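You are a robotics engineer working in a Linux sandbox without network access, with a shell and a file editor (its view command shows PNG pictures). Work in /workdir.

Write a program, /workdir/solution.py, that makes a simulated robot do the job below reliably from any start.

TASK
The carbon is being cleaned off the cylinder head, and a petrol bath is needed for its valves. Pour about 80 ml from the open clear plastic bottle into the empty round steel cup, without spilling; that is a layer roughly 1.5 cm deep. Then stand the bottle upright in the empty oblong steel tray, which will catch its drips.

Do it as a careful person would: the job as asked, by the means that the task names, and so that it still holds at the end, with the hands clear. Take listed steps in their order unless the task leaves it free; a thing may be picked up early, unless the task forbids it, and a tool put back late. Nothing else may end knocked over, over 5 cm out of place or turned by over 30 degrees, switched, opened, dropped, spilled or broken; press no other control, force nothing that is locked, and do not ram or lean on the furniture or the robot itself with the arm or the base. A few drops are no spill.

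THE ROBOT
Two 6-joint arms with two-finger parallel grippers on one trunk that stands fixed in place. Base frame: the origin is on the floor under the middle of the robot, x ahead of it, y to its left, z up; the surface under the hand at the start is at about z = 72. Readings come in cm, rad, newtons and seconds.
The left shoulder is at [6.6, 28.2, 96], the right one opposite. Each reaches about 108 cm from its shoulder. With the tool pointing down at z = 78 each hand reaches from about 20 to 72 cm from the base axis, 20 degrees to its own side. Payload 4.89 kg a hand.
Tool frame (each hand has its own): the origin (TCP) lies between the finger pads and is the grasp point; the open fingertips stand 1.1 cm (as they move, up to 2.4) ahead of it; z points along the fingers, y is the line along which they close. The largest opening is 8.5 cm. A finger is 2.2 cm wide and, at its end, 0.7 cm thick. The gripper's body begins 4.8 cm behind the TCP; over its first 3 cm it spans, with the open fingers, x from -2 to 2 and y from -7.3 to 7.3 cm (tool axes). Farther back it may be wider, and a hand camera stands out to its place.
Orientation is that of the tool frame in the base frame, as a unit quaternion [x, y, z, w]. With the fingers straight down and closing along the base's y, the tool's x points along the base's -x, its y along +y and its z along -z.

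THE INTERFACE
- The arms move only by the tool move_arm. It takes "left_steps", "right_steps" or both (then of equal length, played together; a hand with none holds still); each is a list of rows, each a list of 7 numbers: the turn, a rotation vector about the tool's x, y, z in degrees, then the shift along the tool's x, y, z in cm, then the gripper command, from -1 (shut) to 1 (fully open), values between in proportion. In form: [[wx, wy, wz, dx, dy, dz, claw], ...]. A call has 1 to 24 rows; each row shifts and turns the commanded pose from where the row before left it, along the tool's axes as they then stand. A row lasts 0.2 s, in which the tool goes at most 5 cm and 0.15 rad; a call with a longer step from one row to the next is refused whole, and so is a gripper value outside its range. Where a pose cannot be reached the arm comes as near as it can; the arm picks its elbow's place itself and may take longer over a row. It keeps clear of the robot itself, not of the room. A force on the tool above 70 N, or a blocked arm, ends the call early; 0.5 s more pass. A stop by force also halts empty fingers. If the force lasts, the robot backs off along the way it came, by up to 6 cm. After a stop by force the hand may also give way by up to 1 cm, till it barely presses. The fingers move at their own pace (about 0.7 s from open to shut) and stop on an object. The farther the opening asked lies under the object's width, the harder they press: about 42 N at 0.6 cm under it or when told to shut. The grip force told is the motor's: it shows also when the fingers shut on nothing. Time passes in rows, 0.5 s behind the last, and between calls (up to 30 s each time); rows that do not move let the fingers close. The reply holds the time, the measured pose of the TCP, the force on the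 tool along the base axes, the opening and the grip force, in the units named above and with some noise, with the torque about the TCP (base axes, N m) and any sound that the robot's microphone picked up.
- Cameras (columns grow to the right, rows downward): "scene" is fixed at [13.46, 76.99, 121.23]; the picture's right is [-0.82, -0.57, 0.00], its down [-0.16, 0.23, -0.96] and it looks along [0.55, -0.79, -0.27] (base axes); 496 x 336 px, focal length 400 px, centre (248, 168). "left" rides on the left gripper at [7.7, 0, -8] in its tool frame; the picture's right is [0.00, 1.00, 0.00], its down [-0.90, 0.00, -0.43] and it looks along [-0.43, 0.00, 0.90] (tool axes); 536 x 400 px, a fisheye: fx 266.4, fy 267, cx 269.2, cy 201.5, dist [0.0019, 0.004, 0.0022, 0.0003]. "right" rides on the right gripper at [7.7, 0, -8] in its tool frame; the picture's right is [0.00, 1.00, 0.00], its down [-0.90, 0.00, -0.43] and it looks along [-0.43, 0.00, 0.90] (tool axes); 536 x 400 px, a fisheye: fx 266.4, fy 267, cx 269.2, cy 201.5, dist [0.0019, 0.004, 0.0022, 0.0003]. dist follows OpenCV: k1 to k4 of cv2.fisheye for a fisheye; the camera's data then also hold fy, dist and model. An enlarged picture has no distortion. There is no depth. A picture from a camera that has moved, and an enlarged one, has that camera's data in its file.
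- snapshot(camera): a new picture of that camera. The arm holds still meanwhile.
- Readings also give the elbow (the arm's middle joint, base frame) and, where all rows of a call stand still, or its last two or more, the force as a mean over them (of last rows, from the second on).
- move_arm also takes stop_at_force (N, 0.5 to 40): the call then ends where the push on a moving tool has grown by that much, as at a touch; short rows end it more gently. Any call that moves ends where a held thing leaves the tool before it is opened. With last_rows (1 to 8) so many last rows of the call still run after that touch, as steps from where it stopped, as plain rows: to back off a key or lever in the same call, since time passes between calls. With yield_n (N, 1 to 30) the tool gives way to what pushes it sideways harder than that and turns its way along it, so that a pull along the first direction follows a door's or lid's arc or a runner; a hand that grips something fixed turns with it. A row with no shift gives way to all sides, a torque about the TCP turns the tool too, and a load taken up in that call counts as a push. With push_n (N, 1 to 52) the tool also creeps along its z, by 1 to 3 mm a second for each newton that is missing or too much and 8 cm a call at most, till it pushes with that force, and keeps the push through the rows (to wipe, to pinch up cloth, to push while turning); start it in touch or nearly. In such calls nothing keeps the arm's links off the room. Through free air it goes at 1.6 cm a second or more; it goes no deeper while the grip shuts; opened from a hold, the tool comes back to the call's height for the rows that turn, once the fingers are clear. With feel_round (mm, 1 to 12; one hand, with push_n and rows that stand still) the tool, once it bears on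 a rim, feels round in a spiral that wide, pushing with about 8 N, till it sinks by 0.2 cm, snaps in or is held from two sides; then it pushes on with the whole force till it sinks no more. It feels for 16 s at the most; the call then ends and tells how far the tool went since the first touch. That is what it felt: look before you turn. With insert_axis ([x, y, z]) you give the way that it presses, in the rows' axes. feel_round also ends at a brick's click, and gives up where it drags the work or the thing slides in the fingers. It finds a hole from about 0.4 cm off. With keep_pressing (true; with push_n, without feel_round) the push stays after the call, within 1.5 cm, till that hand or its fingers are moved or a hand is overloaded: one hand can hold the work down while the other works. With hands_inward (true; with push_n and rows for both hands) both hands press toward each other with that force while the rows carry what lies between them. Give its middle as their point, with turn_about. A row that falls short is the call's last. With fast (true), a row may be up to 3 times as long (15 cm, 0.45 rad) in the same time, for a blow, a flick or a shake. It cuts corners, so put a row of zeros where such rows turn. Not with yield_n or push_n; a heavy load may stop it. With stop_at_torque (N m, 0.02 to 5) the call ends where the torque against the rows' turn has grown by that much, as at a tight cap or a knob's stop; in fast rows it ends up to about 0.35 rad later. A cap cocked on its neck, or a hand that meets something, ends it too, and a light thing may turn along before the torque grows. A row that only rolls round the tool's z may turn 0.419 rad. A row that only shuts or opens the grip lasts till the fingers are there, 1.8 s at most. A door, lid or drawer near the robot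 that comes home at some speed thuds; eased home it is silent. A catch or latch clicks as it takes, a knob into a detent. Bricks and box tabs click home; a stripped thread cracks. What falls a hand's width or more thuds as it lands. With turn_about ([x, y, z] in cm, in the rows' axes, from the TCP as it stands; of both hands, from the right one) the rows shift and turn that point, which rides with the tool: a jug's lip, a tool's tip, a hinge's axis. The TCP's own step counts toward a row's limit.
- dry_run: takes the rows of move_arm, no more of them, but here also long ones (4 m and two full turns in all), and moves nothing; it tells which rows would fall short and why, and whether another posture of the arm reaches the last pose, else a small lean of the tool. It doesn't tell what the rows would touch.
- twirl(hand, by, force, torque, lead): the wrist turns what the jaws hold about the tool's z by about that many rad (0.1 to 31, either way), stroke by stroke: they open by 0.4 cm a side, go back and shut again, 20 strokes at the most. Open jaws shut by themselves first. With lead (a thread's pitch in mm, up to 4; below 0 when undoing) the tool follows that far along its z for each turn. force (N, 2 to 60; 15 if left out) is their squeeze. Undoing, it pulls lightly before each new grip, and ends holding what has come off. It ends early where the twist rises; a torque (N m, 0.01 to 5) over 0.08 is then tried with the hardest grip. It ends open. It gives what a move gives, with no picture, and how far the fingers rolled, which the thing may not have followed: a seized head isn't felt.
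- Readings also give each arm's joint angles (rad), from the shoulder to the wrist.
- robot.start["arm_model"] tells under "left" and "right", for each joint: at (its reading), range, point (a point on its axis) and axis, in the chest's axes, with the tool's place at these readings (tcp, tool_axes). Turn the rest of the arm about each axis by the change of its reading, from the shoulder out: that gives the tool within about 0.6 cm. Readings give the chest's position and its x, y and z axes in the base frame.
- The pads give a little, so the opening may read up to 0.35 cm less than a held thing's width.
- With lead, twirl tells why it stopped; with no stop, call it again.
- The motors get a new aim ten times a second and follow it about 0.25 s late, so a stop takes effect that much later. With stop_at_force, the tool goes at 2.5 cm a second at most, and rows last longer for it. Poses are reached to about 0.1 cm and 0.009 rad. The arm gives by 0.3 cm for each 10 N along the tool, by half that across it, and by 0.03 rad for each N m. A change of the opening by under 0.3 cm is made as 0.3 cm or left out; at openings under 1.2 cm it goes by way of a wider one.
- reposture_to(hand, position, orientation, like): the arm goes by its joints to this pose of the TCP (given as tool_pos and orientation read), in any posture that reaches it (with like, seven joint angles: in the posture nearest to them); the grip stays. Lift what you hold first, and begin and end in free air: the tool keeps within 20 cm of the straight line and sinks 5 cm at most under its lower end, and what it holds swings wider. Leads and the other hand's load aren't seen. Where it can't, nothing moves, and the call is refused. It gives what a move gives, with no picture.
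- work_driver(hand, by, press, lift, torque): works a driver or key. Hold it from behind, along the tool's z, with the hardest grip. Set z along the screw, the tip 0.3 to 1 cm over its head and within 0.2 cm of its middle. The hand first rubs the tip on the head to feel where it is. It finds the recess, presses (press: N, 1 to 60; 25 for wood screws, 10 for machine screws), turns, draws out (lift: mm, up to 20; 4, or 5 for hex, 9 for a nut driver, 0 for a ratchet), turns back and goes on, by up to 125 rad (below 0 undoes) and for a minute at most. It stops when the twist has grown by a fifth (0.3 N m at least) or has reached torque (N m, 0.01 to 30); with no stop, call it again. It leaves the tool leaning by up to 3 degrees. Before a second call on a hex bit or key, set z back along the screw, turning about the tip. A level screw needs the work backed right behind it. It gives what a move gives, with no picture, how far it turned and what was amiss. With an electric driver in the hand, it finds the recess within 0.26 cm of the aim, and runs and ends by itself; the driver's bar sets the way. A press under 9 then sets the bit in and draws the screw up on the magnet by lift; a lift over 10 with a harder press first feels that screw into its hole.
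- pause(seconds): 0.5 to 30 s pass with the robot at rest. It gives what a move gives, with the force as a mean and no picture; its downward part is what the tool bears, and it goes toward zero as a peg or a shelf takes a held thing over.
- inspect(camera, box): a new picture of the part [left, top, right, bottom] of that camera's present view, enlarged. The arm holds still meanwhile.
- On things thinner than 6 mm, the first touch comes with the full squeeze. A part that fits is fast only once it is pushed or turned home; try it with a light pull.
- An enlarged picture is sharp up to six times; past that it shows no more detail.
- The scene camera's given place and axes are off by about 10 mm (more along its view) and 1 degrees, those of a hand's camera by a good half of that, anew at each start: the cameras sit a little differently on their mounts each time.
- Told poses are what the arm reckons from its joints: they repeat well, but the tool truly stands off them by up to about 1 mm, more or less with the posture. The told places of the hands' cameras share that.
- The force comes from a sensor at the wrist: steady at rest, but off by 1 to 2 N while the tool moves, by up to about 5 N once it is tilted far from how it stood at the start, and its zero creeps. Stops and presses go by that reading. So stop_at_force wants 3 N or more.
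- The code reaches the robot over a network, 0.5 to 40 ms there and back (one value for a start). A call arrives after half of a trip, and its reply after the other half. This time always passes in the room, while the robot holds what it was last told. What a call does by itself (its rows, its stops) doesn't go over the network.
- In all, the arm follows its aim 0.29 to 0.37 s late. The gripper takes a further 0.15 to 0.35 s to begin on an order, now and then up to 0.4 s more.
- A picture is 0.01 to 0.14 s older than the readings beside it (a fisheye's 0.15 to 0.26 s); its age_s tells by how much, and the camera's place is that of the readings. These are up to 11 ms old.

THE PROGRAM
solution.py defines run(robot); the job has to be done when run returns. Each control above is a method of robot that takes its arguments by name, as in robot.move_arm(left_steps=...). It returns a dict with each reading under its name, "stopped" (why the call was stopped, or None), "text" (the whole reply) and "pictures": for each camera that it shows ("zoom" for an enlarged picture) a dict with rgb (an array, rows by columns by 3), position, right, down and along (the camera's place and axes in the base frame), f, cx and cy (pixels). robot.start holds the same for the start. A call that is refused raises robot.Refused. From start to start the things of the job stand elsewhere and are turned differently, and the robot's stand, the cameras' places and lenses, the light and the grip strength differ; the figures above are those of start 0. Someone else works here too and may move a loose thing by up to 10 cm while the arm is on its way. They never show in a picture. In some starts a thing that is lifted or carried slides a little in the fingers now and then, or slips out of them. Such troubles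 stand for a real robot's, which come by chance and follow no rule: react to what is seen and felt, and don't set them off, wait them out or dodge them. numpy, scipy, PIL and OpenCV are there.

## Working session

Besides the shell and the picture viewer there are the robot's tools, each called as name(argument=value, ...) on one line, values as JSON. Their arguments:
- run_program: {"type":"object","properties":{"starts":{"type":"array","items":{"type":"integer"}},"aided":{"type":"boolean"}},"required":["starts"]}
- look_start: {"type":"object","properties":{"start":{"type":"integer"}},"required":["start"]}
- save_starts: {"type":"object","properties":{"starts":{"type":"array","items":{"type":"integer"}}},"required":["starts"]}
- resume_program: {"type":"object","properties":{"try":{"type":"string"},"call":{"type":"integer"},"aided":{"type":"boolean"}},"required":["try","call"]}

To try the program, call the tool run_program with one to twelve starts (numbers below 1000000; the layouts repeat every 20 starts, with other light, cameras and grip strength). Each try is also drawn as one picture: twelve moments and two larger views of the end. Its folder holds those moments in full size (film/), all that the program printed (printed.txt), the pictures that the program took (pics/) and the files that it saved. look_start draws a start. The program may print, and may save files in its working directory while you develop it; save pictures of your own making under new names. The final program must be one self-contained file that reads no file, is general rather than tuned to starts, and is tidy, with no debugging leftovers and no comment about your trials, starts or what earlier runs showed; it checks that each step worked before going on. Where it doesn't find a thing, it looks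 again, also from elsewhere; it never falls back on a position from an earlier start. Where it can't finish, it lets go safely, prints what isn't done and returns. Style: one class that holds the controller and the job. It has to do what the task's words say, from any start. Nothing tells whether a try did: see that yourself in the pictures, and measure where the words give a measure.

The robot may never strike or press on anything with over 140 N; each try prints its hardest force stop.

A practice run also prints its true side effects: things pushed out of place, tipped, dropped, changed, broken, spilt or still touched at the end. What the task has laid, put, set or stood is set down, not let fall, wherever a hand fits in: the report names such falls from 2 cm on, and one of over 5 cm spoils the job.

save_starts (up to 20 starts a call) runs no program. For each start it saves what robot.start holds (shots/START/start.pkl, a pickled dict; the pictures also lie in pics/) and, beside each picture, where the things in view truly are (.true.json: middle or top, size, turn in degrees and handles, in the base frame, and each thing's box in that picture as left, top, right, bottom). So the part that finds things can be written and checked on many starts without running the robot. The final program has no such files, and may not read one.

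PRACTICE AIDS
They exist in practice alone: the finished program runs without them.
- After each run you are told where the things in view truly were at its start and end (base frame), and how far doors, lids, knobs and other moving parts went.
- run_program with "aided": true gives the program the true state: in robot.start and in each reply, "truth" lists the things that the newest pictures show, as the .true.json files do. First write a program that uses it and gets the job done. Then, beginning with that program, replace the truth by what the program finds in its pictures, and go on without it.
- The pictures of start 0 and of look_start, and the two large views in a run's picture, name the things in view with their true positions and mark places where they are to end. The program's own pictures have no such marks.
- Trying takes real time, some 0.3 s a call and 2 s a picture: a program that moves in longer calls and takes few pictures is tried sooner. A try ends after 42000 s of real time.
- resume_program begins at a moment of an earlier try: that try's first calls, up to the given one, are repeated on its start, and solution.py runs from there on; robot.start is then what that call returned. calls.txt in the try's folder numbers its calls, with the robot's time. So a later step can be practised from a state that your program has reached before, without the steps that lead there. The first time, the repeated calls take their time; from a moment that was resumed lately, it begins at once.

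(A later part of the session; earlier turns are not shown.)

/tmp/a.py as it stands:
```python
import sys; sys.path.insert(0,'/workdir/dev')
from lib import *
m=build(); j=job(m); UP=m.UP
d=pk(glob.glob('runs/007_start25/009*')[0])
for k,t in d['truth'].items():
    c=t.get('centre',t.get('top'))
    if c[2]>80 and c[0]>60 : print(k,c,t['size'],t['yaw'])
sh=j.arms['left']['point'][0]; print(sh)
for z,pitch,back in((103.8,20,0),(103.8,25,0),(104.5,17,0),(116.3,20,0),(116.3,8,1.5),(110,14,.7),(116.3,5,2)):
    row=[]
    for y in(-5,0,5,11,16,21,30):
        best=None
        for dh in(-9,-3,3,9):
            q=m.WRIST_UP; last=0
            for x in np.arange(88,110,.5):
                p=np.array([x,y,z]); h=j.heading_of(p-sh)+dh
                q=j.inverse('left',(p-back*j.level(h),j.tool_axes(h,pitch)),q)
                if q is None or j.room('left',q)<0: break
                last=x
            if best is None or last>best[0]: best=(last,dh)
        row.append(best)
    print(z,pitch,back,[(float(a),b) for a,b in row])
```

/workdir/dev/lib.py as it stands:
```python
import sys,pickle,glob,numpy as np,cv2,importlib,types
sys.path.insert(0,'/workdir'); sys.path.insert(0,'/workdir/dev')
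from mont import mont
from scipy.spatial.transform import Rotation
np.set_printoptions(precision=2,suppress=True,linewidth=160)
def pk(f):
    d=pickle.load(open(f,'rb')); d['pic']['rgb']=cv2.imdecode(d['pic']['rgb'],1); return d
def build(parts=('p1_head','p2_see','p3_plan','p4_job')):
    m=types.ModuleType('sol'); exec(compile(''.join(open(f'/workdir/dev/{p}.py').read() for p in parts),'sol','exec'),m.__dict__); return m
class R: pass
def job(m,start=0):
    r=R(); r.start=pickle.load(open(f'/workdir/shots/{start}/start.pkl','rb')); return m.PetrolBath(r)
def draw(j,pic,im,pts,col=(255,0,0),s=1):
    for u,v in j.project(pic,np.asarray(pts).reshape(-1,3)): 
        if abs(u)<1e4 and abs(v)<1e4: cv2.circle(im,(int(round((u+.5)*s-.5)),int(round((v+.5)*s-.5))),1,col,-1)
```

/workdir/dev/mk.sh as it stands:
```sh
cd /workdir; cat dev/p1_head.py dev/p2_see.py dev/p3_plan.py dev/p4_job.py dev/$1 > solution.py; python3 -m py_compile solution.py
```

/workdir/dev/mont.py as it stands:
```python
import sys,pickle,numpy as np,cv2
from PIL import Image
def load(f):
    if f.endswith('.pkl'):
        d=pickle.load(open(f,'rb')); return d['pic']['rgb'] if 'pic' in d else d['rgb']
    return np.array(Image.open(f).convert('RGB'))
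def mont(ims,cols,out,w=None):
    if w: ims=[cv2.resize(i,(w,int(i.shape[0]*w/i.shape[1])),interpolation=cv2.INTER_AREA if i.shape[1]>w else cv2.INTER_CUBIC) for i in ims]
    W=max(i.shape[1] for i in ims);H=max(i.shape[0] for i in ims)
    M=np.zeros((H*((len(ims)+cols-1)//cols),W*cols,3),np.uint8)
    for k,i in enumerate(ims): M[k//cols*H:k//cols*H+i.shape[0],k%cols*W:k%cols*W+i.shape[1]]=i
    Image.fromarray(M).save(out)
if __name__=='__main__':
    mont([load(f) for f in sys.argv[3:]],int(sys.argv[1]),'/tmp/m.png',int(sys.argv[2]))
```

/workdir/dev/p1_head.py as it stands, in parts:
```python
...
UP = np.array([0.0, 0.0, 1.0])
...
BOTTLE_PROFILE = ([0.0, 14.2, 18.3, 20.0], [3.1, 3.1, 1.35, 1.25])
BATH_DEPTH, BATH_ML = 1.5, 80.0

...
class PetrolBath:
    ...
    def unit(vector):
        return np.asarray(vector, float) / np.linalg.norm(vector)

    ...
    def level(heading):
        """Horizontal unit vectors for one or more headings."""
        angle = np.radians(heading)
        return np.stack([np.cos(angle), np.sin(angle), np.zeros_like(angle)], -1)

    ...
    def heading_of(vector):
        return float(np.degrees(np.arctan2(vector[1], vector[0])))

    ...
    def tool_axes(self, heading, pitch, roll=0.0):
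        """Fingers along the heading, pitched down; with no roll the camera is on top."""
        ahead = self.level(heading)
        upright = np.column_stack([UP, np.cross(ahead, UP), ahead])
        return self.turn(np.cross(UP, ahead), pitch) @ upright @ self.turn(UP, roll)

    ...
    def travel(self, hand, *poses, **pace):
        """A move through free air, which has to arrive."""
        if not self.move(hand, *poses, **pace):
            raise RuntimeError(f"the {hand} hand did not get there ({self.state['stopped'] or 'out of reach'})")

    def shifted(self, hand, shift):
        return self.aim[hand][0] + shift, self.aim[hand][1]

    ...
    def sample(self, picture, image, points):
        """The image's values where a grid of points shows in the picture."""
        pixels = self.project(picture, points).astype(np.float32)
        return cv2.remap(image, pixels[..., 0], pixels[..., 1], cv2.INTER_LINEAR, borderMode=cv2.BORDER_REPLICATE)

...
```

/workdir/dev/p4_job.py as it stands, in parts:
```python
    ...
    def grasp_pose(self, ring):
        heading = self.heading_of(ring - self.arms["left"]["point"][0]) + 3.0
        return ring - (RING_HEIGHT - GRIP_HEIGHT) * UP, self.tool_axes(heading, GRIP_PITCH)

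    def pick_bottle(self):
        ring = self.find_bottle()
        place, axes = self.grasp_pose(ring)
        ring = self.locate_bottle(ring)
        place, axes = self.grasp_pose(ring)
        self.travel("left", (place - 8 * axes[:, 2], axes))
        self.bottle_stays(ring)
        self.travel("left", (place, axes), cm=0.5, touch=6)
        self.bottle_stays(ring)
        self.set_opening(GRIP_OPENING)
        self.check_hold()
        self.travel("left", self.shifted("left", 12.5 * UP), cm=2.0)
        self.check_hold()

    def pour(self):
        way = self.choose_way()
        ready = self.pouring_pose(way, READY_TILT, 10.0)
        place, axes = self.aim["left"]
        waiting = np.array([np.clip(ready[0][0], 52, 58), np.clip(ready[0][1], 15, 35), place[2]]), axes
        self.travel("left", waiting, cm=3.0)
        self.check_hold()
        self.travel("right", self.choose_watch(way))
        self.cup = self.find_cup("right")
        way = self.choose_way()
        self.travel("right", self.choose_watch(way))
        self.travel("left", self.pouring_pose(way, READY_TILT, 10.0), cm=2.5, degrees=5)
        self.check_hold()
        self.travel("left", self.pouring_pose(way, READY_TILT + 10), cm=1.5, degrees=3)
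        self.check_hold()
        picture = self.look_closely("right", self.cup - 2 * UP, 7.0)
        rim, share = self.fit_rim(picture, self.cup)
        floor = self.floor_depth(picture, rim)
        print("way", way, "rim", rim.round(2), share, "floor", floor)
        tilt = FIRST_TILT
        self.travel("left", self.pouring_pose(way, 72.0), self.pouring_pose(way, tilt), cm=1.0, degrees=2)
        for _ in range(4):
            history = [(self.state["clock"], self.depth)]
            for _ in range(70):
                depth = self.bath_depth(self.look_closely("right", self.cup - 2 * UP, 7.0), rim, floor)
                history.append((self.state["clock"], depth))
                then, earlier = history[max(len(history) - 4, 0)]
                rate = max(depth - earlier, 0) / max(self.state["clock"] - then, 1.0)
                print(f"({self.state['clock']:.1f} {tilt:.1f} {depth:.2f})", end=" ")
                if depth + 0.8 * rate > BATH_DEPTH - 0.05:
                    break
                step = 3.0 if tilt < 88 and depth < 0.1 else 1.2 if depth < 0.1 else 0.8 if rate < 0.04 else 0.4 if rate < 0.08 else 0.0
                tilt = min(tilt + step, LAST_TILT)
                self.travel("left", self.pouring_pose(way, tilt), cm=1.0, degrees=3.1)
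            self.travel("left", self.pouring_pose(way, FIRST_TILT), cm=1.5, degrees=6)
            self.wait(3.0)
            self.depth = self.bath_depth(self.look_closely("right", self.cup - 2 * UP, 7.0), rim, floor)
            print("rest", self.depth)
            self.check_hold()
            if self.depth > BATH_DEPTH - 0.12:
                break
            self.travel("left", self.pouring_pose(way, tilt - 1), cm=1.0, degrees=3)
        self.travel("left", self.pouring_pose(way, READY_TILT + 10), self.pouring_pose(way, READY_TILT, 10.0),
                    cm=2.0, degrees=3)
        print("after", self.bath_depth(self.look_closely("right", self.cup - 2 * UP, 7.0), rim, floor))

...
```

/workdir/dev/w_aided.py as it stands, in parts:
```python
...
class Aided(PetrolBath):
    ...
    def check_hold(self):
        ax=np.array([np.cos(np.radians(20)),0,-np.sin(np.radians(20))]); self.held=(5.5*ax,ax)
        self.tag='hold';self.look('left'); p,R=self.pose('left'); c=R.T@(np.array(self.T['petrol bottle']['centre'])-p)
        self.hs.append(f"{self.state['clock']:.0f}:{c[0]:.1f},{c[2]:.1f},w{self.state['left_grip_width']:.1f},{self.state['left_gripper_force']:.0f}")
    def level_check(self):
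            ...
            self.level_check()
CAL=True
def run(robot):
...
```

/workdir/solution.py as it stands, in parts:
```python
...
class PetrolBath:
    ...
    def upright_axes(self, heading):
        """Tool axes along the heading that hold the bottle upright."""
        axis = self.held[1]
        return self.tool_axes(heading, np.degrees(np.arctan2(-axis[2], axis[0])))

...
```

```bash
cd /workdir; sed -i "s/t\['size'\],t\['yaw'\]/t.get('size'),t.get('yaw')/" /tmp/a.py; python3 /tmp/a.py
```

```text
petrol bottle [96.6, 11.1, 101.0] [6.3, 6.3, 20.0] -90.0
T-handle scraper [83.2, -5.1, 91.4] [20.6, 10.0, 1.2] 177.0
narrow oily rag [81.7, -25.4, 90.1] None None
small rag [79.8, -35.4, 89.8] None None
cylinder head [85.0, 8.3, 96.0] [17.8, 21.5, 10.0] -90.0
cream-handled pick [83.5, -7.7, 91.3] [10.0, 0.9, 0.9] -6.0
paste tin lid [97.1, -7.2, 96.9] [5.5, 5.3, 0.9] -90.0
low wooden stool [88.2, 4.3, 81.5] [28.2, 28.0, 19.0] -90.0
grinding paste tin [97.1, -7.2, 93.9] [5.0, 5.0, 5.8] -90.0
large oily rag [93.0, -28.9, 93.0] None None
[ 5.99 42.   96.  ]
103.8 20 0 [(91.5, -3), (94.0, -3), (96.0, -3), (98.5, -3), (100.0, -3), (101.0, -3), (102.5, -3)]
103.8 25 0 [(89.0, -3), (91.5, -3), (94.0, 3), (96.0, -3), (97.5, -3), (99.0, -3), (100.5, -3)]
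104.5 17 0 [(92.5, -3), (95.0, -3), (97.0, -3), (99.5, -3), (101.0, -3), (102.0, -3), (103.5, -3)]
116.3 20 0 [(0.0, -9), (88.0, -3), (90.5, -3), (93.0, -3), (94.5, -3), (96.0, 3), (97.5, -3)]
116.3 8 1.5 [(93.0, -3), (95.5, -3), (98.0, -3), (100.0, -3), (101.5, -3), (103.0, -3), (104.5, -3)]
110 14 0.7 [(92.5, -3), (95.0, -3), (97.0, -3), (99.5, -3), (101.0, -3), (102.0, -3), (103.5, -3)]
116.3 5 2 [(95.0, -3), (97.5, -3), (99.5, -3), (102.0, -3), (103.5, -3), (104.5, -3), (106.0, -3)]
```

```bash
cd /workdir; python3 - <<'E'
s=open('dev/p4_job.py').read()
s=s.replace("""        self.travel("left", self.shifted("left", 12.5 * UP), cm=2.0)
""","""        heading = self.heading_of(axes[:, 2])
        self.travel("left", (place + 2.5 * UP, axes),
                    (place + 12.5 * UP - 1.5 * self.level(heading), self.tool_axes(heading, 8.0)), cm=1.5)
""")
s=s.replace("""        place, axes = self.aim["left"]
        waiting = np.array([np.clip(ready[0][0], 52, 58), np.clip(ready[0][1], 15, 35), place[2]]), axes
""","""        place, axes = self.aim["left"]
        axes = self.upright_axes(self.heading_of(axes[:, 2]))
        waiting = np.array([np.clip(ready[0][0], 52, 58), np.clip(ready[0][1], 15, 35), place[2]]), axes
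""")
s=s.replace("[\"point\"][0]) + 3.0","[\"point\"][0])")
s=s.replace("""                history.append((self.state["clock"], depth))
""","""                readings.append(depth)
                raw, depth = depth, float(np.median(readings[-3:]))
                history.append((self.state["clock"], depth))
""").replace("""            for _ in range(70):
""","""            readings = [self.depth] * 2
            for _ in range(70):
""").replace("{tilt:.1f} {depth:.2f})","{tilt:.1f} {raw:.2f})").replace("depth + 0.8 * rate > BATH_DEPTH - 0.05","depth + 1.2 * rate > BATH_DEPTH - 0.03").replace("BATH_DEPTH - 0.12","BATH_DEPTH - 0.09")
open('dev/p4_job.py','w').write(s)
s=open('dev/p1_head.py').read().replace("BATH_DEPTH, BATH_ML = 1.5, 80.0","BATH_DEPTH, BATH_ML = 1.45, 80.0"); open('dev/p1_head.py','w').write(s)
s=open('dev/w_aided.py').read().replace("CAL=True","CAL=False").replace("[\"point\"][0]) + 3.0","[\"point\"][0])").replace('self.state["text"][-300:]','self.state["text"][:100]')
s=s.replace("""f"{self.state['clock']:.0f}:{c[0]:.1f},{c[2]:.1f},w{self.state['left_grip_width']:.1f},{self.state['left_gripper_force']:.0f}\"""","""f"{c[0]:.1f},{c[2]:.1f}"+(f",w{self.state['left_grip_width']:.1f},{self.state['left_gripper_force']:.0f}" if not self.hs else '')""")
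open('dev/w_aided.py','w').write(s)
E
sh dev/mk.sh w_aided.py; grep -n "hs.append" solution.py
```

```text
525:        self.hs.append(f"{c[0]:.1f},{c[2]:.1f}"+(f",w{self.state['left_grip_width']:.1f},{self.state['left_gripper_force']:.0f}" if not self.hs else ''))
```

run_program(starts=[25,27,28,29,30,31,32,33,35,36,37,38], aided=true)

```text
start 25: the program ran to its end; ended at 94 s after 96 calls; force stops 0; side effects: none; picture: runs/008_start25/film.png
truly, at the start (base frame, cm): petrol bottle middle [96.6, 11.1, 101.0], turned -90.0 degrees; steel rinsing cup middle [61.9, 13.0, 75.8], turned -140.0 degrees; wash tray top [51.0, -21.0, 72.3], turned -89.0 degrees; T-handle scraper middle [83.2, -5.1, 91.4], turned 177.0 degrees; narrow oily rag middle [81.7, -25.4, 90.1], its own corners [[74.1, -26.5, 88.7], [81.2, -33.1, 89.6], [88.7, -24.7, 92.1], [81.3, -18.1, 91.6]], 76% lying open; small rag middle [79.8, -35.4, 89.8], its own corners [[73.7, -32.3, 89.1], [75.9, -39.7, 87.7], [85.9, -38.4, 90.9], [84.0, -30.5, 90.1]], 79% lying open; cylinder head middle [85.0, 8.3, 96.0], turned -90.0 degrees; cream-handled pick middle [83.5, -7.7, 91.3], turned -6.0 degrees
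truly, at the end (base frame, cm): petrol bottle middle [52.4, -22.2, 82.4], turned -119.0 degrees; steel rinsing cup middle [61.9, 13.0, 75.8], turned -140.0 degrees; wash tray top [51.0, -21.0, 72.3], turned -89.0 degrees; steel wash tray middle [51.0, -21.0, 74.1], turned -90.0 degrees; T-handle scraper middle [83.2, -5.1, 91.4], turned 177.0 degrees; cream-handled pick middle [83.5, -7.7, 91.3], turned -6.0 degrees; narrow oily rag middle [81.7, -25.4, 90.1], its own corners [[74.1, -26.5, 88.7], [81.2, -33.1, 89.6], [88.7, -24.7, 92.1], [81.3, -18.1, 91.6]], 76% lying open; small rag middle [79.8, -35.4, 89.8], its own corners [[73.7, -32.3, 89.1], [75.9, -39.7, 87.7], [85.9, -38.4, 90.9], [84.0, -30.5, 90.1]], 79% lying open; split pin middle [72.7, 0.5, 72.1], turned -152.0 degrees
truly, parts that move: scooter wheel turns from 0 (shut) to 360 (open) degrees: 0 at the start, 0 to 0 on the way, 0 at the end
[]
-2.7,1.1,w5.6,36 -2.6,1.2 -2.7,1.2 -2.7,1.3 -2.8,1.3 -2.7,1.3 -2.7,1.3 -2.7,1.3 -2.7,1.1
depth 1.516666666666668

start 27: the program ran to its end; ended at 90 s after 90 calls; force stops 0; side effects: none; picture: runs/008_start27/film.png
truly, at the start (base frame, cm): petrol bottle middle [96.6, 16.1, 101.0], turned -90.0 degrees; steel rinsing cup middle [66.9, 15.2, 75.8], turned 91.0 degrees; wash tray top [51.0, -16.0, 72.3], turned -88.0 degrees; cylinder head middle [85.0, 13.3, 96.0], turned -90.0 degrees
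truly, at the end (base frame, cm): petrol bottle middle [51.1, -16.1, 82.4], turned -117.0 degrees; steel rinsing cup middle [66.9, 15.2, 75.8], turned 91.0 degrees; wash tray top [51.0, -16.0, 72.3], turned -89.0 degrees; steel wash tray middle [51.0, -16.0, 74.1], turned -90.0 degrees; T-handle scraper middle [83.2, -0.1, 91.4], turned 177.0 degrees; cream-handled pick middle [83.5, -2.7, 91.3], turned -6.0 degrees; narrow oily rag middle [81.7, -20.4, 90.1], its own corners [[74.1, -21.5, 88.7], [81.2, -28.1, 89.6], [88.7, -19.7, 92.1], [81.3, -13.1, 91.6]], 76% lying open; small rag middle [79.8, -30.3, 89.8], its own corners [[73.7, -27.3, 89.1], [75.9, -34.7, 87.7], [85.9, -33.4, 90.9], [84.0, -25.5, 90.1]], 79% lying open; split pin middle [72.7, 5.5, 72.1], turned -152.0 degrees
truly, parts that move: scooter wheel turns from 0 (shut) to 360 (open) degrees: 0 at the start, 0 to 0 on the way, 0 at the end
[]
-2.7,1.1,w5.6,25 -2.6,1.1 -2.7,1.1 -2.6,1.1 -2.6,1.1 -2.7,1.0 -2.7,1.1 -2.7,1.0 -2.7,1.1
depth 1.496666666666668

start 28: the program ran to its end; ended at 97 s after 92 calls; force stops 0; side effects: none; picture: runs/008_start28/film.png
truly, at the start (base frame, cm): petrol bottle middle [96.6, 11.1, 101.0], turned -90.0 degrees; steel rinsing cup middle [31.6, 12.7, 75.8], turned -135.0 degrees; wash tray top [51.0, -21.0, 72.3], turned -89.0 degrees; cylinder head middle [85.0, 8.3, 96.0], turned -90.0 degrees; bottle cap middle [50.0, 23.0, 72.8], turned -90.0 degrees; T-handle scraper middle [83.2, -5.1, 91.4], turned 177.0 degrees; large intake valve middle [45.9, 33.0, 72.8], turned -90.0 degrees; narrow oily rag middle [81.7, -25.4, 90.1], its own corners [[74.1, -26.5, 88.7], [81.2, -33.1, 89.6], [88.7, -24.7, 92.1], [81.3, -18.1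, 91.6]], 76% lying open; cream-handled pick middle [83.5, -7.7, 91.3], turned -6.0 degrees; small rag middle [79.8, -35.4, 89.8], its own corners [[73.7, -32.3, 89.1], [75.9, -39.7, 87.7], [85.9, -38.4, 90.9], [84.0, -30.5, 90.1]], 79% lying open; small exhaust valve middle [45.9, 39.0, 72.7], turned -90.0 degrees
truly, at the end (base frame, cm): petrol bottle middle [51.0, -21.5, 82.4], turned -119.0 degrees; steel rinsing cup middle [31.6, 12.7, 75.8], turned -135.0 degrees; wash tray top [51.0, -21.0, 72.3], turned -89.0 degrees; steel wash tray middle [51.0, -21.0, 74.1], turned -90.0 degrees; T-handle scraper middle [83.2, -5.1, 91.4], turned 177.0 degrees; cream-handled pick middle [83.5, -7.7, 91.3], turned -6.0 degrees; narrow oily rag middle [81.7, -25.4, 90.1], its own corners [[74.1, -26.5, 88.7], [81.2, -33.1, 89.6], [88.7, -24.7, 92.1], [81.3, -18.1, 91.6]], 76% lying open; small rag middle [79.8, -35.4, 89.8], its own corners [[73.7, -32.3, 89.1], [75.9, -39.7, 87.7], [85.9, -38.4, 90.9], [84.0, -30.5, 90.1]], 79% lying open; split pin middle [72.7, 0.5, 72.1], turned -152.0 degrees
[]
-2.6,1.2,w5.5,24 -2.6,1.2 -2.7,1.2 -2.8,1.2 -2.8,1.2 -2.8,1.2 -2.8,1.2 -2.7,1.2 -2.7,1.2
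depth 1.6133333333333348

start 29: the program ran to its end; ended at 86 s after 78 calls; force stops 0; side effects: none; picture: runs/008_start29/film.png
truly, at the start (base frame, cm): petrol bottle middle [91.6, 16.1, 101.0], turned -90.0 degrees; steel rinsing cup middle [53.3, 7.6, 75.8], turned -23.0 degrees; wash tray top [46.0, -16.0, 72.3], turned -88.0 degrees; cylinder head middle [80.0, 13.3, 96.0], turned -90.0 degrees; T-handle scraper middle [78.2, -0.1, 91.4], turned 177.0 degrees
truly, at the end (base frame, cm): petrol bottle middle [46.0, -16.3, 82.4], turned -119.0 degrees; steel rinsing cup middle [53.3, 7.6, 75.8], turned -23.0 degrees; wash tray top [46.0, -16.0, 72.3], turned -89.0 degrees; steel wash tray middle [46.0, -16.0, 74.1], turned -90.0 degrees; T-handle scraper middle [78.2, -0.1, 91.4], turned 177.0 degrees; cream-handled pick middle [78.5, -2.7, 91.3], turned -6.0 degrees; narrow oily rag middle [76.7, -20.4, 90.1], its own corners [[69.1, -21.5, 88.7], [76.2, -28.1, 89.6], [83.7, -19.7, 92.1], [76.3, -13.1, 91.6]], 76% lying open; small rag middle [74.8, -30.3, 89.8], its own corners [[68.7, -27.3, 89.1], [70.9, -34.7, 87.7], [80.9, -33.4, 90.9], [79.0, -25.5, 90.1]], 79% lying open; split pin middle [67.7, 5.5, 72.1], turned -152.0 degrees
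[]
-2.5,1.1,w5.6,27 -2.6,1.0 -2.5,1.0 -2.5,1.1 -2.5,1.0 -2.5,1.0 -2.5,1.1 -2.5,1.1 -2.5,1.2
depth 1.3700000000000012

start 30: the program ran to its end; ended at 95 s after 94 calls; force stops 0; side effects: none; picture: runs/008_start30/film.png
truly, at the start (base frame, cm): petrol bottle middle [91.6, 16.1, 101.0], turned -90.0 degrees; steel rinsing cup middle [35.8, 7.4, 75.8], turned 129.0 degrees; wash tray top [46.0, -16.0, 72.3], turned -88.0 degrees
truly, at the end (base frame, cm): petrol bottle middle [46.1, -16.1, 82.4], turned -120.0 degrees; steel rinsing cup middle [35.8, 7.4, 75.8], turned 129.0 degrees; wash tray top [46.0, -16.0, 72.3], turned -88.0 degrees; steel wash tray middle [46.0, -16.0, 74.1], turned -90.0 degrees; T-handle scraper middle [78.2, -0.1, 91.4], turned 177.0 degrees; cream-handled pick middle [78.5, -2.7, 91.3], turned -6.0 degrees; narrow oily rag middle [76.7, -20.4, 90.1], its own corners [[69.1, -21.5, 88.7], [76.2, -28.1, 89.6], [83.7, -19.7, 92.1], [76.3, -13.1, 91.6]], 76% lying open; small rag middle [74.8, -30.3, 89.8], its own corners [[68.7, -27.3, 89.1], [70.9, -34.7, 87.7], [80.9, -33.4, 90.9], [79.0, -25.5, 90.1]], 79% lying open; split pin middle [67.7, 5.5, 72.1], turned -152.0 degrees
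[]
-2.6,1.1,w5.6,24 -2.7,1.1 -2.6,1.1 -2.5,1.1 -2.5,1.1 -2.5,1.1 -2.5,1.1 -2.7,1.0 -2.7,1.1
depth 1.4000000000000012

start 31: the program ran to its end; ended at 97 s after 94 calls; force stops 0; side effects: none; picture: runs/008_start31/film.png
truly, at the start (base frame, cm): petrol bottle middle [91.6, 16.1, 101.0], turned -90.0 degrees; steel rinsing cup middle [45.0, 16.2, 75.8], turned -177.0 degrees; wash tray top [46.0, -16.0, 72.3], turned -88.0 degrees; cylinder head middle [80.0, 13.3, 96.0], turned -90.0 degrees; T-handle scraper middle [78.2, -0.1, 91.4], turned 177.0 degrees; cream-handled pick middle [78.5, -2.7, 91.3], turned -6.0 degrees; narrow oily rag middle [76.7, -20.4, 90.1], its own corners [[69.1, -21.5, 88.7], [76.2, -28.1, 89.6], [83.7, -19.7, 92.1], [76.3, -13.1, 91.6]], 76% lying open; bottle cap middle [45.0, 28.0, 72.8], turned -90.0 degrees
truly, at the end (base frame, cm): petrol bottle middle [46.2, -16.4, 82.4], turned -121.0 degrees; steel rinsing cup middle [45.0, 16.2, 75.8], turned -177.0 degrees; wash tray top [46.0, -16.0, 72.3], turned -89.0 degrees; steel wash tray middle [46.0, -16.0, 74.1], turned -90.0 degrees; T-handle scraper middle [78.2, -0.1, 91.4], turned 177.0 degrees; cream-handled pick middle [78.5, -2.7, 91.3], turned -6.0 degrees; narrow oily rag middle [76.7, -20.4, 90.1], its own corners [[69.1, -21.5, 88.7], [76.2, -28.1, 89.6], [83.7, -19.7, 92.1], [76.3, -13.1, 91.6]], 76% lying open; small rag middle [74.8, -30.3, 89.8], its own corners [[68.7, -27.3, 89.1], [70.9, -34.7, 87.7], [80.9, -33.4, 90.9], [79.0, -25.5, 90.1]], 79% lying open; split pin middle [67.7, 5.5, 72.1], turned -152.0 degrees
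[]
-2.7,1.0,w5.5,24 -2.9,0.9 -2.9,0.9 -2.7,1.0 -2.8,1.0 -2.7,1.0 -2.7,1.1 -2.8,1.2 -2.8,0.8
depth 1.5200000000000014

start 32: the program ran to its end; ended at 98 s after 96 calls; force stops 0; side effects: none; picture: runs/008_start32/film.png
truly, at the start (base frame, cm): petrol bottle middle [96.6, 16.1, 101.0], turned -90.0 degrees; steel rinsing cup middle [37.4, 20.2, 75.8], turned 140.0 degrees; wash tray top [51.0, -16.0, 72.3], turned -89.0 degrees; narrow oily rag middle [81.7, -20.4, 90.1], its own corners [[74.1, -21.5, 88.7], [81.2, -28.1, 89.6], [88.7, -19.7, 92.1], [81.3, -13.1, 91.6]], 76% lying open; small rag middle [79.8, -30.4, 89.8], its own corners [[73.7, -27.3, 89.1], [75.9, -34.7, 87.7], [85.9, -33.4, 90.9], [84.0, -25.5, 90.1]], 79% lying open; T-handle scraper middle [83.2, -0.1, 91.4], turned 177.0 degrees; cream-handled pick middle [83.5, -2.7, 91.3], turned -6.0 degrees; bottle cap middle [50.0, 28.0, 72.8], turned -90.0 degrees; large intake valve middle [45.9, 38.0, 72.8], turned -90.0 degrees; cylinder head middle [85.0, 13.3, 96.0], turned -90.0 degrees; steel wash tray middle [51.0, -16.0, 74.1], turned -90.0 degrees; small exhaust valve middle [45.9, 44.0, 72.7], turned -90.0 degrees
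truly, at the end (base frame, cm): petrol bottle middle [51.3, -16.5, 82.4], turned -117.0 degrees; steel rinsing cup middle [37.4, 20.2, 75.8], turned 140.0 degrees; wash tray top [51.0, -16.0, 72.3], turned -89.0 degrees; steel wash tray middle [51.0, -16.0, 74.1], turned -90.0 degrees; T-handle scraper middle [83.2, -0.1, 91.4], turned 177.0 degrees; cream-handled pick middle [83.5, -2.7, 91.3], turned -6.0 degrees; narrow oily rag middle [81.7, -20.4, 90.1], its own corners [[74.1, -21.5, 88.7], [81.2, -28.1, 89.6], [88.7, -19.7, 92.1], [81.3, -13.1, 91.6]], 76% lying open; small rag middle [79.8, -30.4, 89.8], its own corners [[73.7, -27.3, 89.1], [75.9, -34.7, 87.7], [85.9, -33.4, 90.9], [84.0, -25.5, 90.1]], 79% lying open; split pin middle [72.7, 5.5, 72.1], turned -152.0 degrees
[]
-2.4,1.1,w5.5,30 -2.4,1.1 -2.5,1.1 -2.6,1.1 -2.6,1.3 -2.6,1.3 -2.5,1.3 -2.5,1.5 -2.5,0.7
depth 1.476666666666668

start 33: the program ran to its end; ended at 95 s after 106 calls; force stops 0; side effects: none; picture: runs/008_start33/film.png
truly, at the start (base frame, cm): petrol bottle middle [96.6, 16.1, 101.0], turned -90.0 degrees; steel rinsing cup middle [63.3, 7.4, 75.8], turned 178.0 degrees; wash tray top [51.0, -16.0, 72.3], turned -88.0 degrees; cylinder head middle [85.0, 13.3, 96.0], turned -90.0 degrees
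truly, at the end (base frame, cm): petrol bottle middle [51.0, -16.1, 82.4], turned -117.0 degrees; steel rinsing cup middle [63.3, 7.4, 75.8], turned 178.0 degrees; wash tray top [51.0, -16.0, 72.3], turned -89.0 degrees; steel wash tray middle [51.0, -16.0, 74.1], turned -90.0 degrees; T-handle scraper middle [83.2, -0.1, 91.4], turned 177.0 degrees; cream-handled pick middle [83.5, -2.7, 91.3], turned -6.0 degrees; narrow oily rag middle [81.7, -20.4, 90.1], its own corners [[74.1, -21.5, 88.7], [81.2, -28.1, 89.6], [88.7, -19.7, 92.1], [81.3, -13.1, 91.6]], 76% lying open; small rag middle [79.8, -30.3, 89.8], its own corners [[73.7, -27.3, 89.1], [75.9, -34.7, 87.7], [85.9, -33.4, 90.9], [84.0, -25.5, 90.1]], 79% lying open; split pin middle [72.7, 5.5, 72.1], turned -152.0 degrees
[]
-2.6,1.1,w5.5,34 -2.6,1.1 -2.5,1.1 -2.6,1.2 -2.6,1.1 -2.6,1.1 -2.6,1.2 -2.5,1.1 -2.6,1.2
depth 1.636666666666668

start 35: the program ran to its end; ended at 92 s after 90 calls; force stops 0; side effects: none; picture: runs/008_start35/film.png
truly, at the start (base frame, cm): petrol bottle middle [91.6, 16.1, 101.0], turned -90.0 degrees; steel rinsing cup middle [46.6, 12.3, 75.8], turned 76.0 degrees; wash tray top [46.0, -16.0, 72.3], turned -89.0 degrees; narrow oily rag middle [76.7, -20.4, 90.1], its own corners [[69.1, -21.5, 88.7], [76.2, -28.1, 89.6], [83.7, -19.7, 92.1], [76.3, -13.1, 91.6]], 76% lying open; T-handle scraper middle [78.2, -0.1, 91.4], turned 177.0 degrees; cream-handled pick middle [78.5, -2.7, 91.3], turned -6.0 degrees; small rag middle [74.8, -30.4, 89.8], its own corners [[68.7, -27.3, 89.1], [70.9, -34.7, 87.7], [80.9, -33.4, 90.9], [79.0, -25.5, 90.1]], 79% lying open; cylinder head middle [80.0, 13.3, 96.0], turned -90.0 degrees; large oily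 rag middle [88.0, -23.9, 93.0], its own corners [[80.7, -33.1, 89.7], [91.8, -34.9, 89.6], [100.3, -13.8, 92.7], [78.6, -18.8, 90.6]], 29% lying open
truly, at the end (base frame, cm): petrol bottle middle [46.1, -16.0, 82.4], turned -119.0 degrees; steel rinsing cup middle [46.6, 12.3, 75.8], turned 76.0 degrees; wash tray top [46.0, -16.0, 72.3], turned -89.0 degrees; steel wash tray middle [46.0, -16.0, 74.1], turned -90.0 degrees; T-handle scraper middle [78.2, -0.1, 91.4], turned 177.0 degrees; cream-handled pick middle [78.5, -2.7, 91.3], turned -6.0 degrees; narrow oily rag middle [76.7, -20.4, 90.1], its own corners [[69.1, -21.5, 88.7], [76.2, -28.1, 89.6], [83.7, -19.7, 92.1], [76.3, -13.1, 91.6]], 76% lying open; small rag middle [74.8, -30.4, 89.8], its own corners [[68.7, -27.3, 89.1], [70.9, -34.7, 87.7], [80.9, -33.4, 90.9], [79.0, -25.5, 90.1]], 79% lying open; split pin middle [67.7, 5.5, 72.1], turned -152.0 degrees
[]
-2.7,1.1,w5.6,33 -2.6,1.0 -2.6,1.1 -2.6,1.1 -2.5,1.1 -2.6,1.1 -2.6,1.1 -2.7,1.0 -2.7,1.0
depth 1.4266666666666679

start 36: the program ran to its end; ended at 94 s after 96 calls; force stops 0; side effects: none; picture: runs/008_start36/film.png
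truly, at the start (base frame, cm): petrol bottle middle [96.6, 16.1, 101.0], turned -90.0 degrees; steel rinsing cup middle [62.2, 27.0, 75.8], turned 169.0 degrees; wash tray top [51.0, -16.0, 72.3], turned -88.0 degrees; cylinder head middle [85.0, 13.3, 96.0], turned -90.0 degrees; T-handle scraper middle [83.2, -0.1, 91.4], turned 177.0 degrees; bottle cap middle [50.0, 28.0, 72.8], turned -90.0 degrees; large intake valve middle [45.9, 38.0, 72.8], turned -90.0 degrees; cream-handled pick middle [83.5, -2.7, 91.3], turned -6.0 degrees
truly, at the end (base frame, cm): petrol bottle middle [50.9, -16.1, 82.4], turned -116.0 degrees; steel rinsing cup middle [62.2, 27.0, 75.8], turned 169.0 degrees; wash tray top [51.0, -16.0, 72.3], turned -89.0 degrees; steel wash tray middle [51.0, -16.0, 74.1], turned -90.0 degrees; T-handle scraper middle [83.2, -0.1, 91.4], turned 177.0 degrees; cream-handled pick middle [83.5, -2.7, 91.3], turned -6.0 degrees; narrow oily rag middle [81.7, -20.4, 90.1], its own corners [[74.1, -21.5, 88.7], [81.2, -28.1, 89.6], [88.7, -19.7, 92.1], [81.3, -13.1, 91.6]], 76% lying open; small rag middle [79.8, -30.3, 89.8], its own corners [[73.7, -27.3, 89.1], [75.9, -34.7, 87.7], [85.9, -33.4, 90.9], [84.0, -25.5, 90.1]], 79% lying open; split pin middle [72.7, 5.5, 72.1], turned -152.0 degrees
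truly, parts that move: scooter wheel turns from 0 (shut) to 360 (open) degrees: 0 at the start, 0 to 0 on the way, 0 at the end
[]
-2.6,1.1,w5.6,25 -2.6,1.1 -2.7,1.1 -2.6,1.1 -2.7,1.1 -2.6,1.1 -2.6,1.2 -2.6,1.1 -2.6,1.2
depth 1.5300000000000014

start 37: the program ran to its end; ended at 89 s after 92 calls; force stops 0; side effects: none; picture: runs/008_start37/film.png
truly, at the start (base frame, cm): petrol bottle middle [96.6, 16.1, 101.0], turned -90.0 degrees; steel rinsing cup middle [62.0, 1.4, 75.8], turned -124.0 degrees; wash tray top [51.0, -16.0, 72.3], turned -89.0 degrees; small rag middle [79.8, -30.4, 89.8], its own corners [[73.7, -27.3, 89.1], [75.9, -34.7, 87.7], [85.9, -33.4, 90.9], [84.0, -25.5, 90.1]], 79% lying open; narrow oily rag middle [81.7, -20.4, 90.1], its own corners [[74.1, -21.5, 88.7], [81.2, -28.1, 89.6], [88.7, -19.7, 92.1], [81.3, -13.1, 91.6]], 76% lying open; cylinder head middle [85.0, 13.3, 96.0], turned -90.0 degrees; T-handle scraper middle [83.2, -0.1, 91.4], turned 177.0 degrees; steel wash tray middle [51.0, -16.0, 74.1], turned -90.0 degrees; cream-handled pick middle [83.5, -2.7, 91.3], turned -6.0 degrees
truly, at the end (base frame, cm): petrol bottle middle [51.1, -16.0, 82.4], turned -117.0 degrees; steel rinsing cup middle [62.0, 1.4, 75.8], turned -124.0 degrees; wash tray top [51.0, -16.0, 72.3], turned -89.0 degrees; steel wash tray middle [51.0, -16.0, 74.1], turned -90.0 degrees; T-handle scraper middle [83.2, -0.1, 91.4], turned 177.0 degrees; cream-handled pick middle [83.5, -2.7, 91.3], turned -6.0 degrees; narrow oily rag middle [81.7, -20.4, 90.1], its own corners [[74.1, -21.5, 88.7], [81.2, -28.1, 89.6], [88.7, -19.7, 92.1], [81.3, -13.1, 91.6]], 76% lying open; small rag middle [79.8, -30.4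, 89.8], its own corners [[73.7, -27.3, 89.1], [75.9, -34.7, 87.7], [85.9, -33.4, 90.9], [84.0, -25.5, 90.1]], 79% lying open; split pin middle [72.7, 5.5, 72.1], turned -152.0 degrees
[]
-2.6,1.1,w5.6,29 -2.7,1.1 -2.6,1.0 -2.6,1.0 -2.6,1.1 -2.6,1.0 -2.6,1.1 -2.6,1.0 -2.7,1.0
depth 1.6333333333333349

start 38: the program ran to its end; ended at 95 s after 98 calls; force stops 0; side effects: none; picture: runs/008_start38/film.png
truly, at the start (base frame, cm): petrol bottle middle [91.6, 16.1, 101.0], turned -90.0 degrees; steel rinsing cup middle [44.8, 18.3, 75.8], turned 63.0 degrees; wash tray top [46.0, -16.0, 72.3], turned -89.0 degrees; narrow oily rag middle [76.7, -20.4, 90.1], its own corners [[69.1, -21.5, 88.7], [76.2, -28.1, 89.6], [83.7, -19.7, 92.1], [76.3, -13.1, 91.6]], 76% lying open; small rag middle [74.8, -30.4, 89.8], its own corners [[68.7, -27.3, 89.1], [70.9, -34.7, 87.7], [80.9, -33.4, 90.9], [79.0, -25.5, 90.1]], 79% lying open; T-handle scraper middle [78.2, -0.1, 91.4], turned 177.0 degrees; cream-handled pick middle [78.5, -2.7, 91.3], turned -6.0 degrees; cylinder head middle [80.0, 13.3, 96.0], turned -90.0 degrees; large oily rag middle [88.0, -23.9, 93.0], its own corners [[80.7, -33.1, 89.7], [91.8, -34.9, 89.6], [100.3, -13.8, 92.7], [78.6, -18.8, 90.6]], 29% lying open; steel wash tray middle [46.0, -16.0, 74.1], turned -90.0 degrees
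truly, at the end (base frame, cm): petrol bottle middle [46.4, -16.1, 82.4], turned -120.0 degrees; steel rinsing cup middle [44.8, 18.3, 75.8], turned 63.0 degrees; wash tray top [46.0, -16.0, 72.3], turned -89.0 degrees; steel wash tray middle [46.0, -16.0, 74.1], turned -90.0 degrees; T-handle scraper middle [78.2, -0.1, 91.4], turned 177.0 degrees; cream-handled pick middle [78.5, -2.7, 91.3], turned -6.0 degrees; narrow oily rag middle [76.7, -20.4, 90.1], its own corners [[69.1, -21.5, 88.7], [76.2, -28.1, 89.6], [83.7, -19.7, 92.1], [76.3, -13.1, 91.6]], 76% lying open; small rag middle [74.8, -30.4, 89.8], its own corners [[68.7, -27.3, 89.1], [70.9, -34.7, 87.7], [80.9, -33.4, 90.9], [79.0, -25.5, 90.1]], 79% lying open; split pin middle [67.7, 5.5, 72.1], turned -152.0 degrees
[]
-2.7,1.1,w5.6,28 -2.7,1.1 -2.8,1.0 -2.8,1.1 -2.8,1.1 -2.8,1.0 -2.8,1.1 -2.8,1.1 -2.8,1.0
depth 1.4500000000000013
```

```bash
cd /workdir; cat > /tmp/a.py <<'E'
import sys; sys.path.insert(0,'/workdir/dev')
from lib import *
m=build(); j=job(m); ims=[]
runs=sorted(glob.glob('runs/008_*'))[::2]
for tag,k in(('farz',0),('roll',0),('roll',2),('hold',2),('hold',4)):
  for r in runs:
    d=pk(sorted(glob.glob(f'{r}/*_{tag}.pk'))[k]); p=d['pic']
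    if tag=='hold': P,R=d['pose']['left']; c=P+R@np.array([5.17,0,-1.88])
    else: c=np.array(d['truth']['petrol bottle']['centre'])+8.3*m.UP
    n=j.unit(c-p['position']); a=j.unit(np.cross(p['down'],n)); b=np.cross(n,a); g=np.linspace(-3.2,3.2,256)
    ims.append(j.sample(p,p['rgb'],c+g[:,None,None]*b+g[None,:,None]*a))
mont(ims,6,'/tmp/m.png')
E
python3 /tmp/a.py
```

```text
(no output)
```

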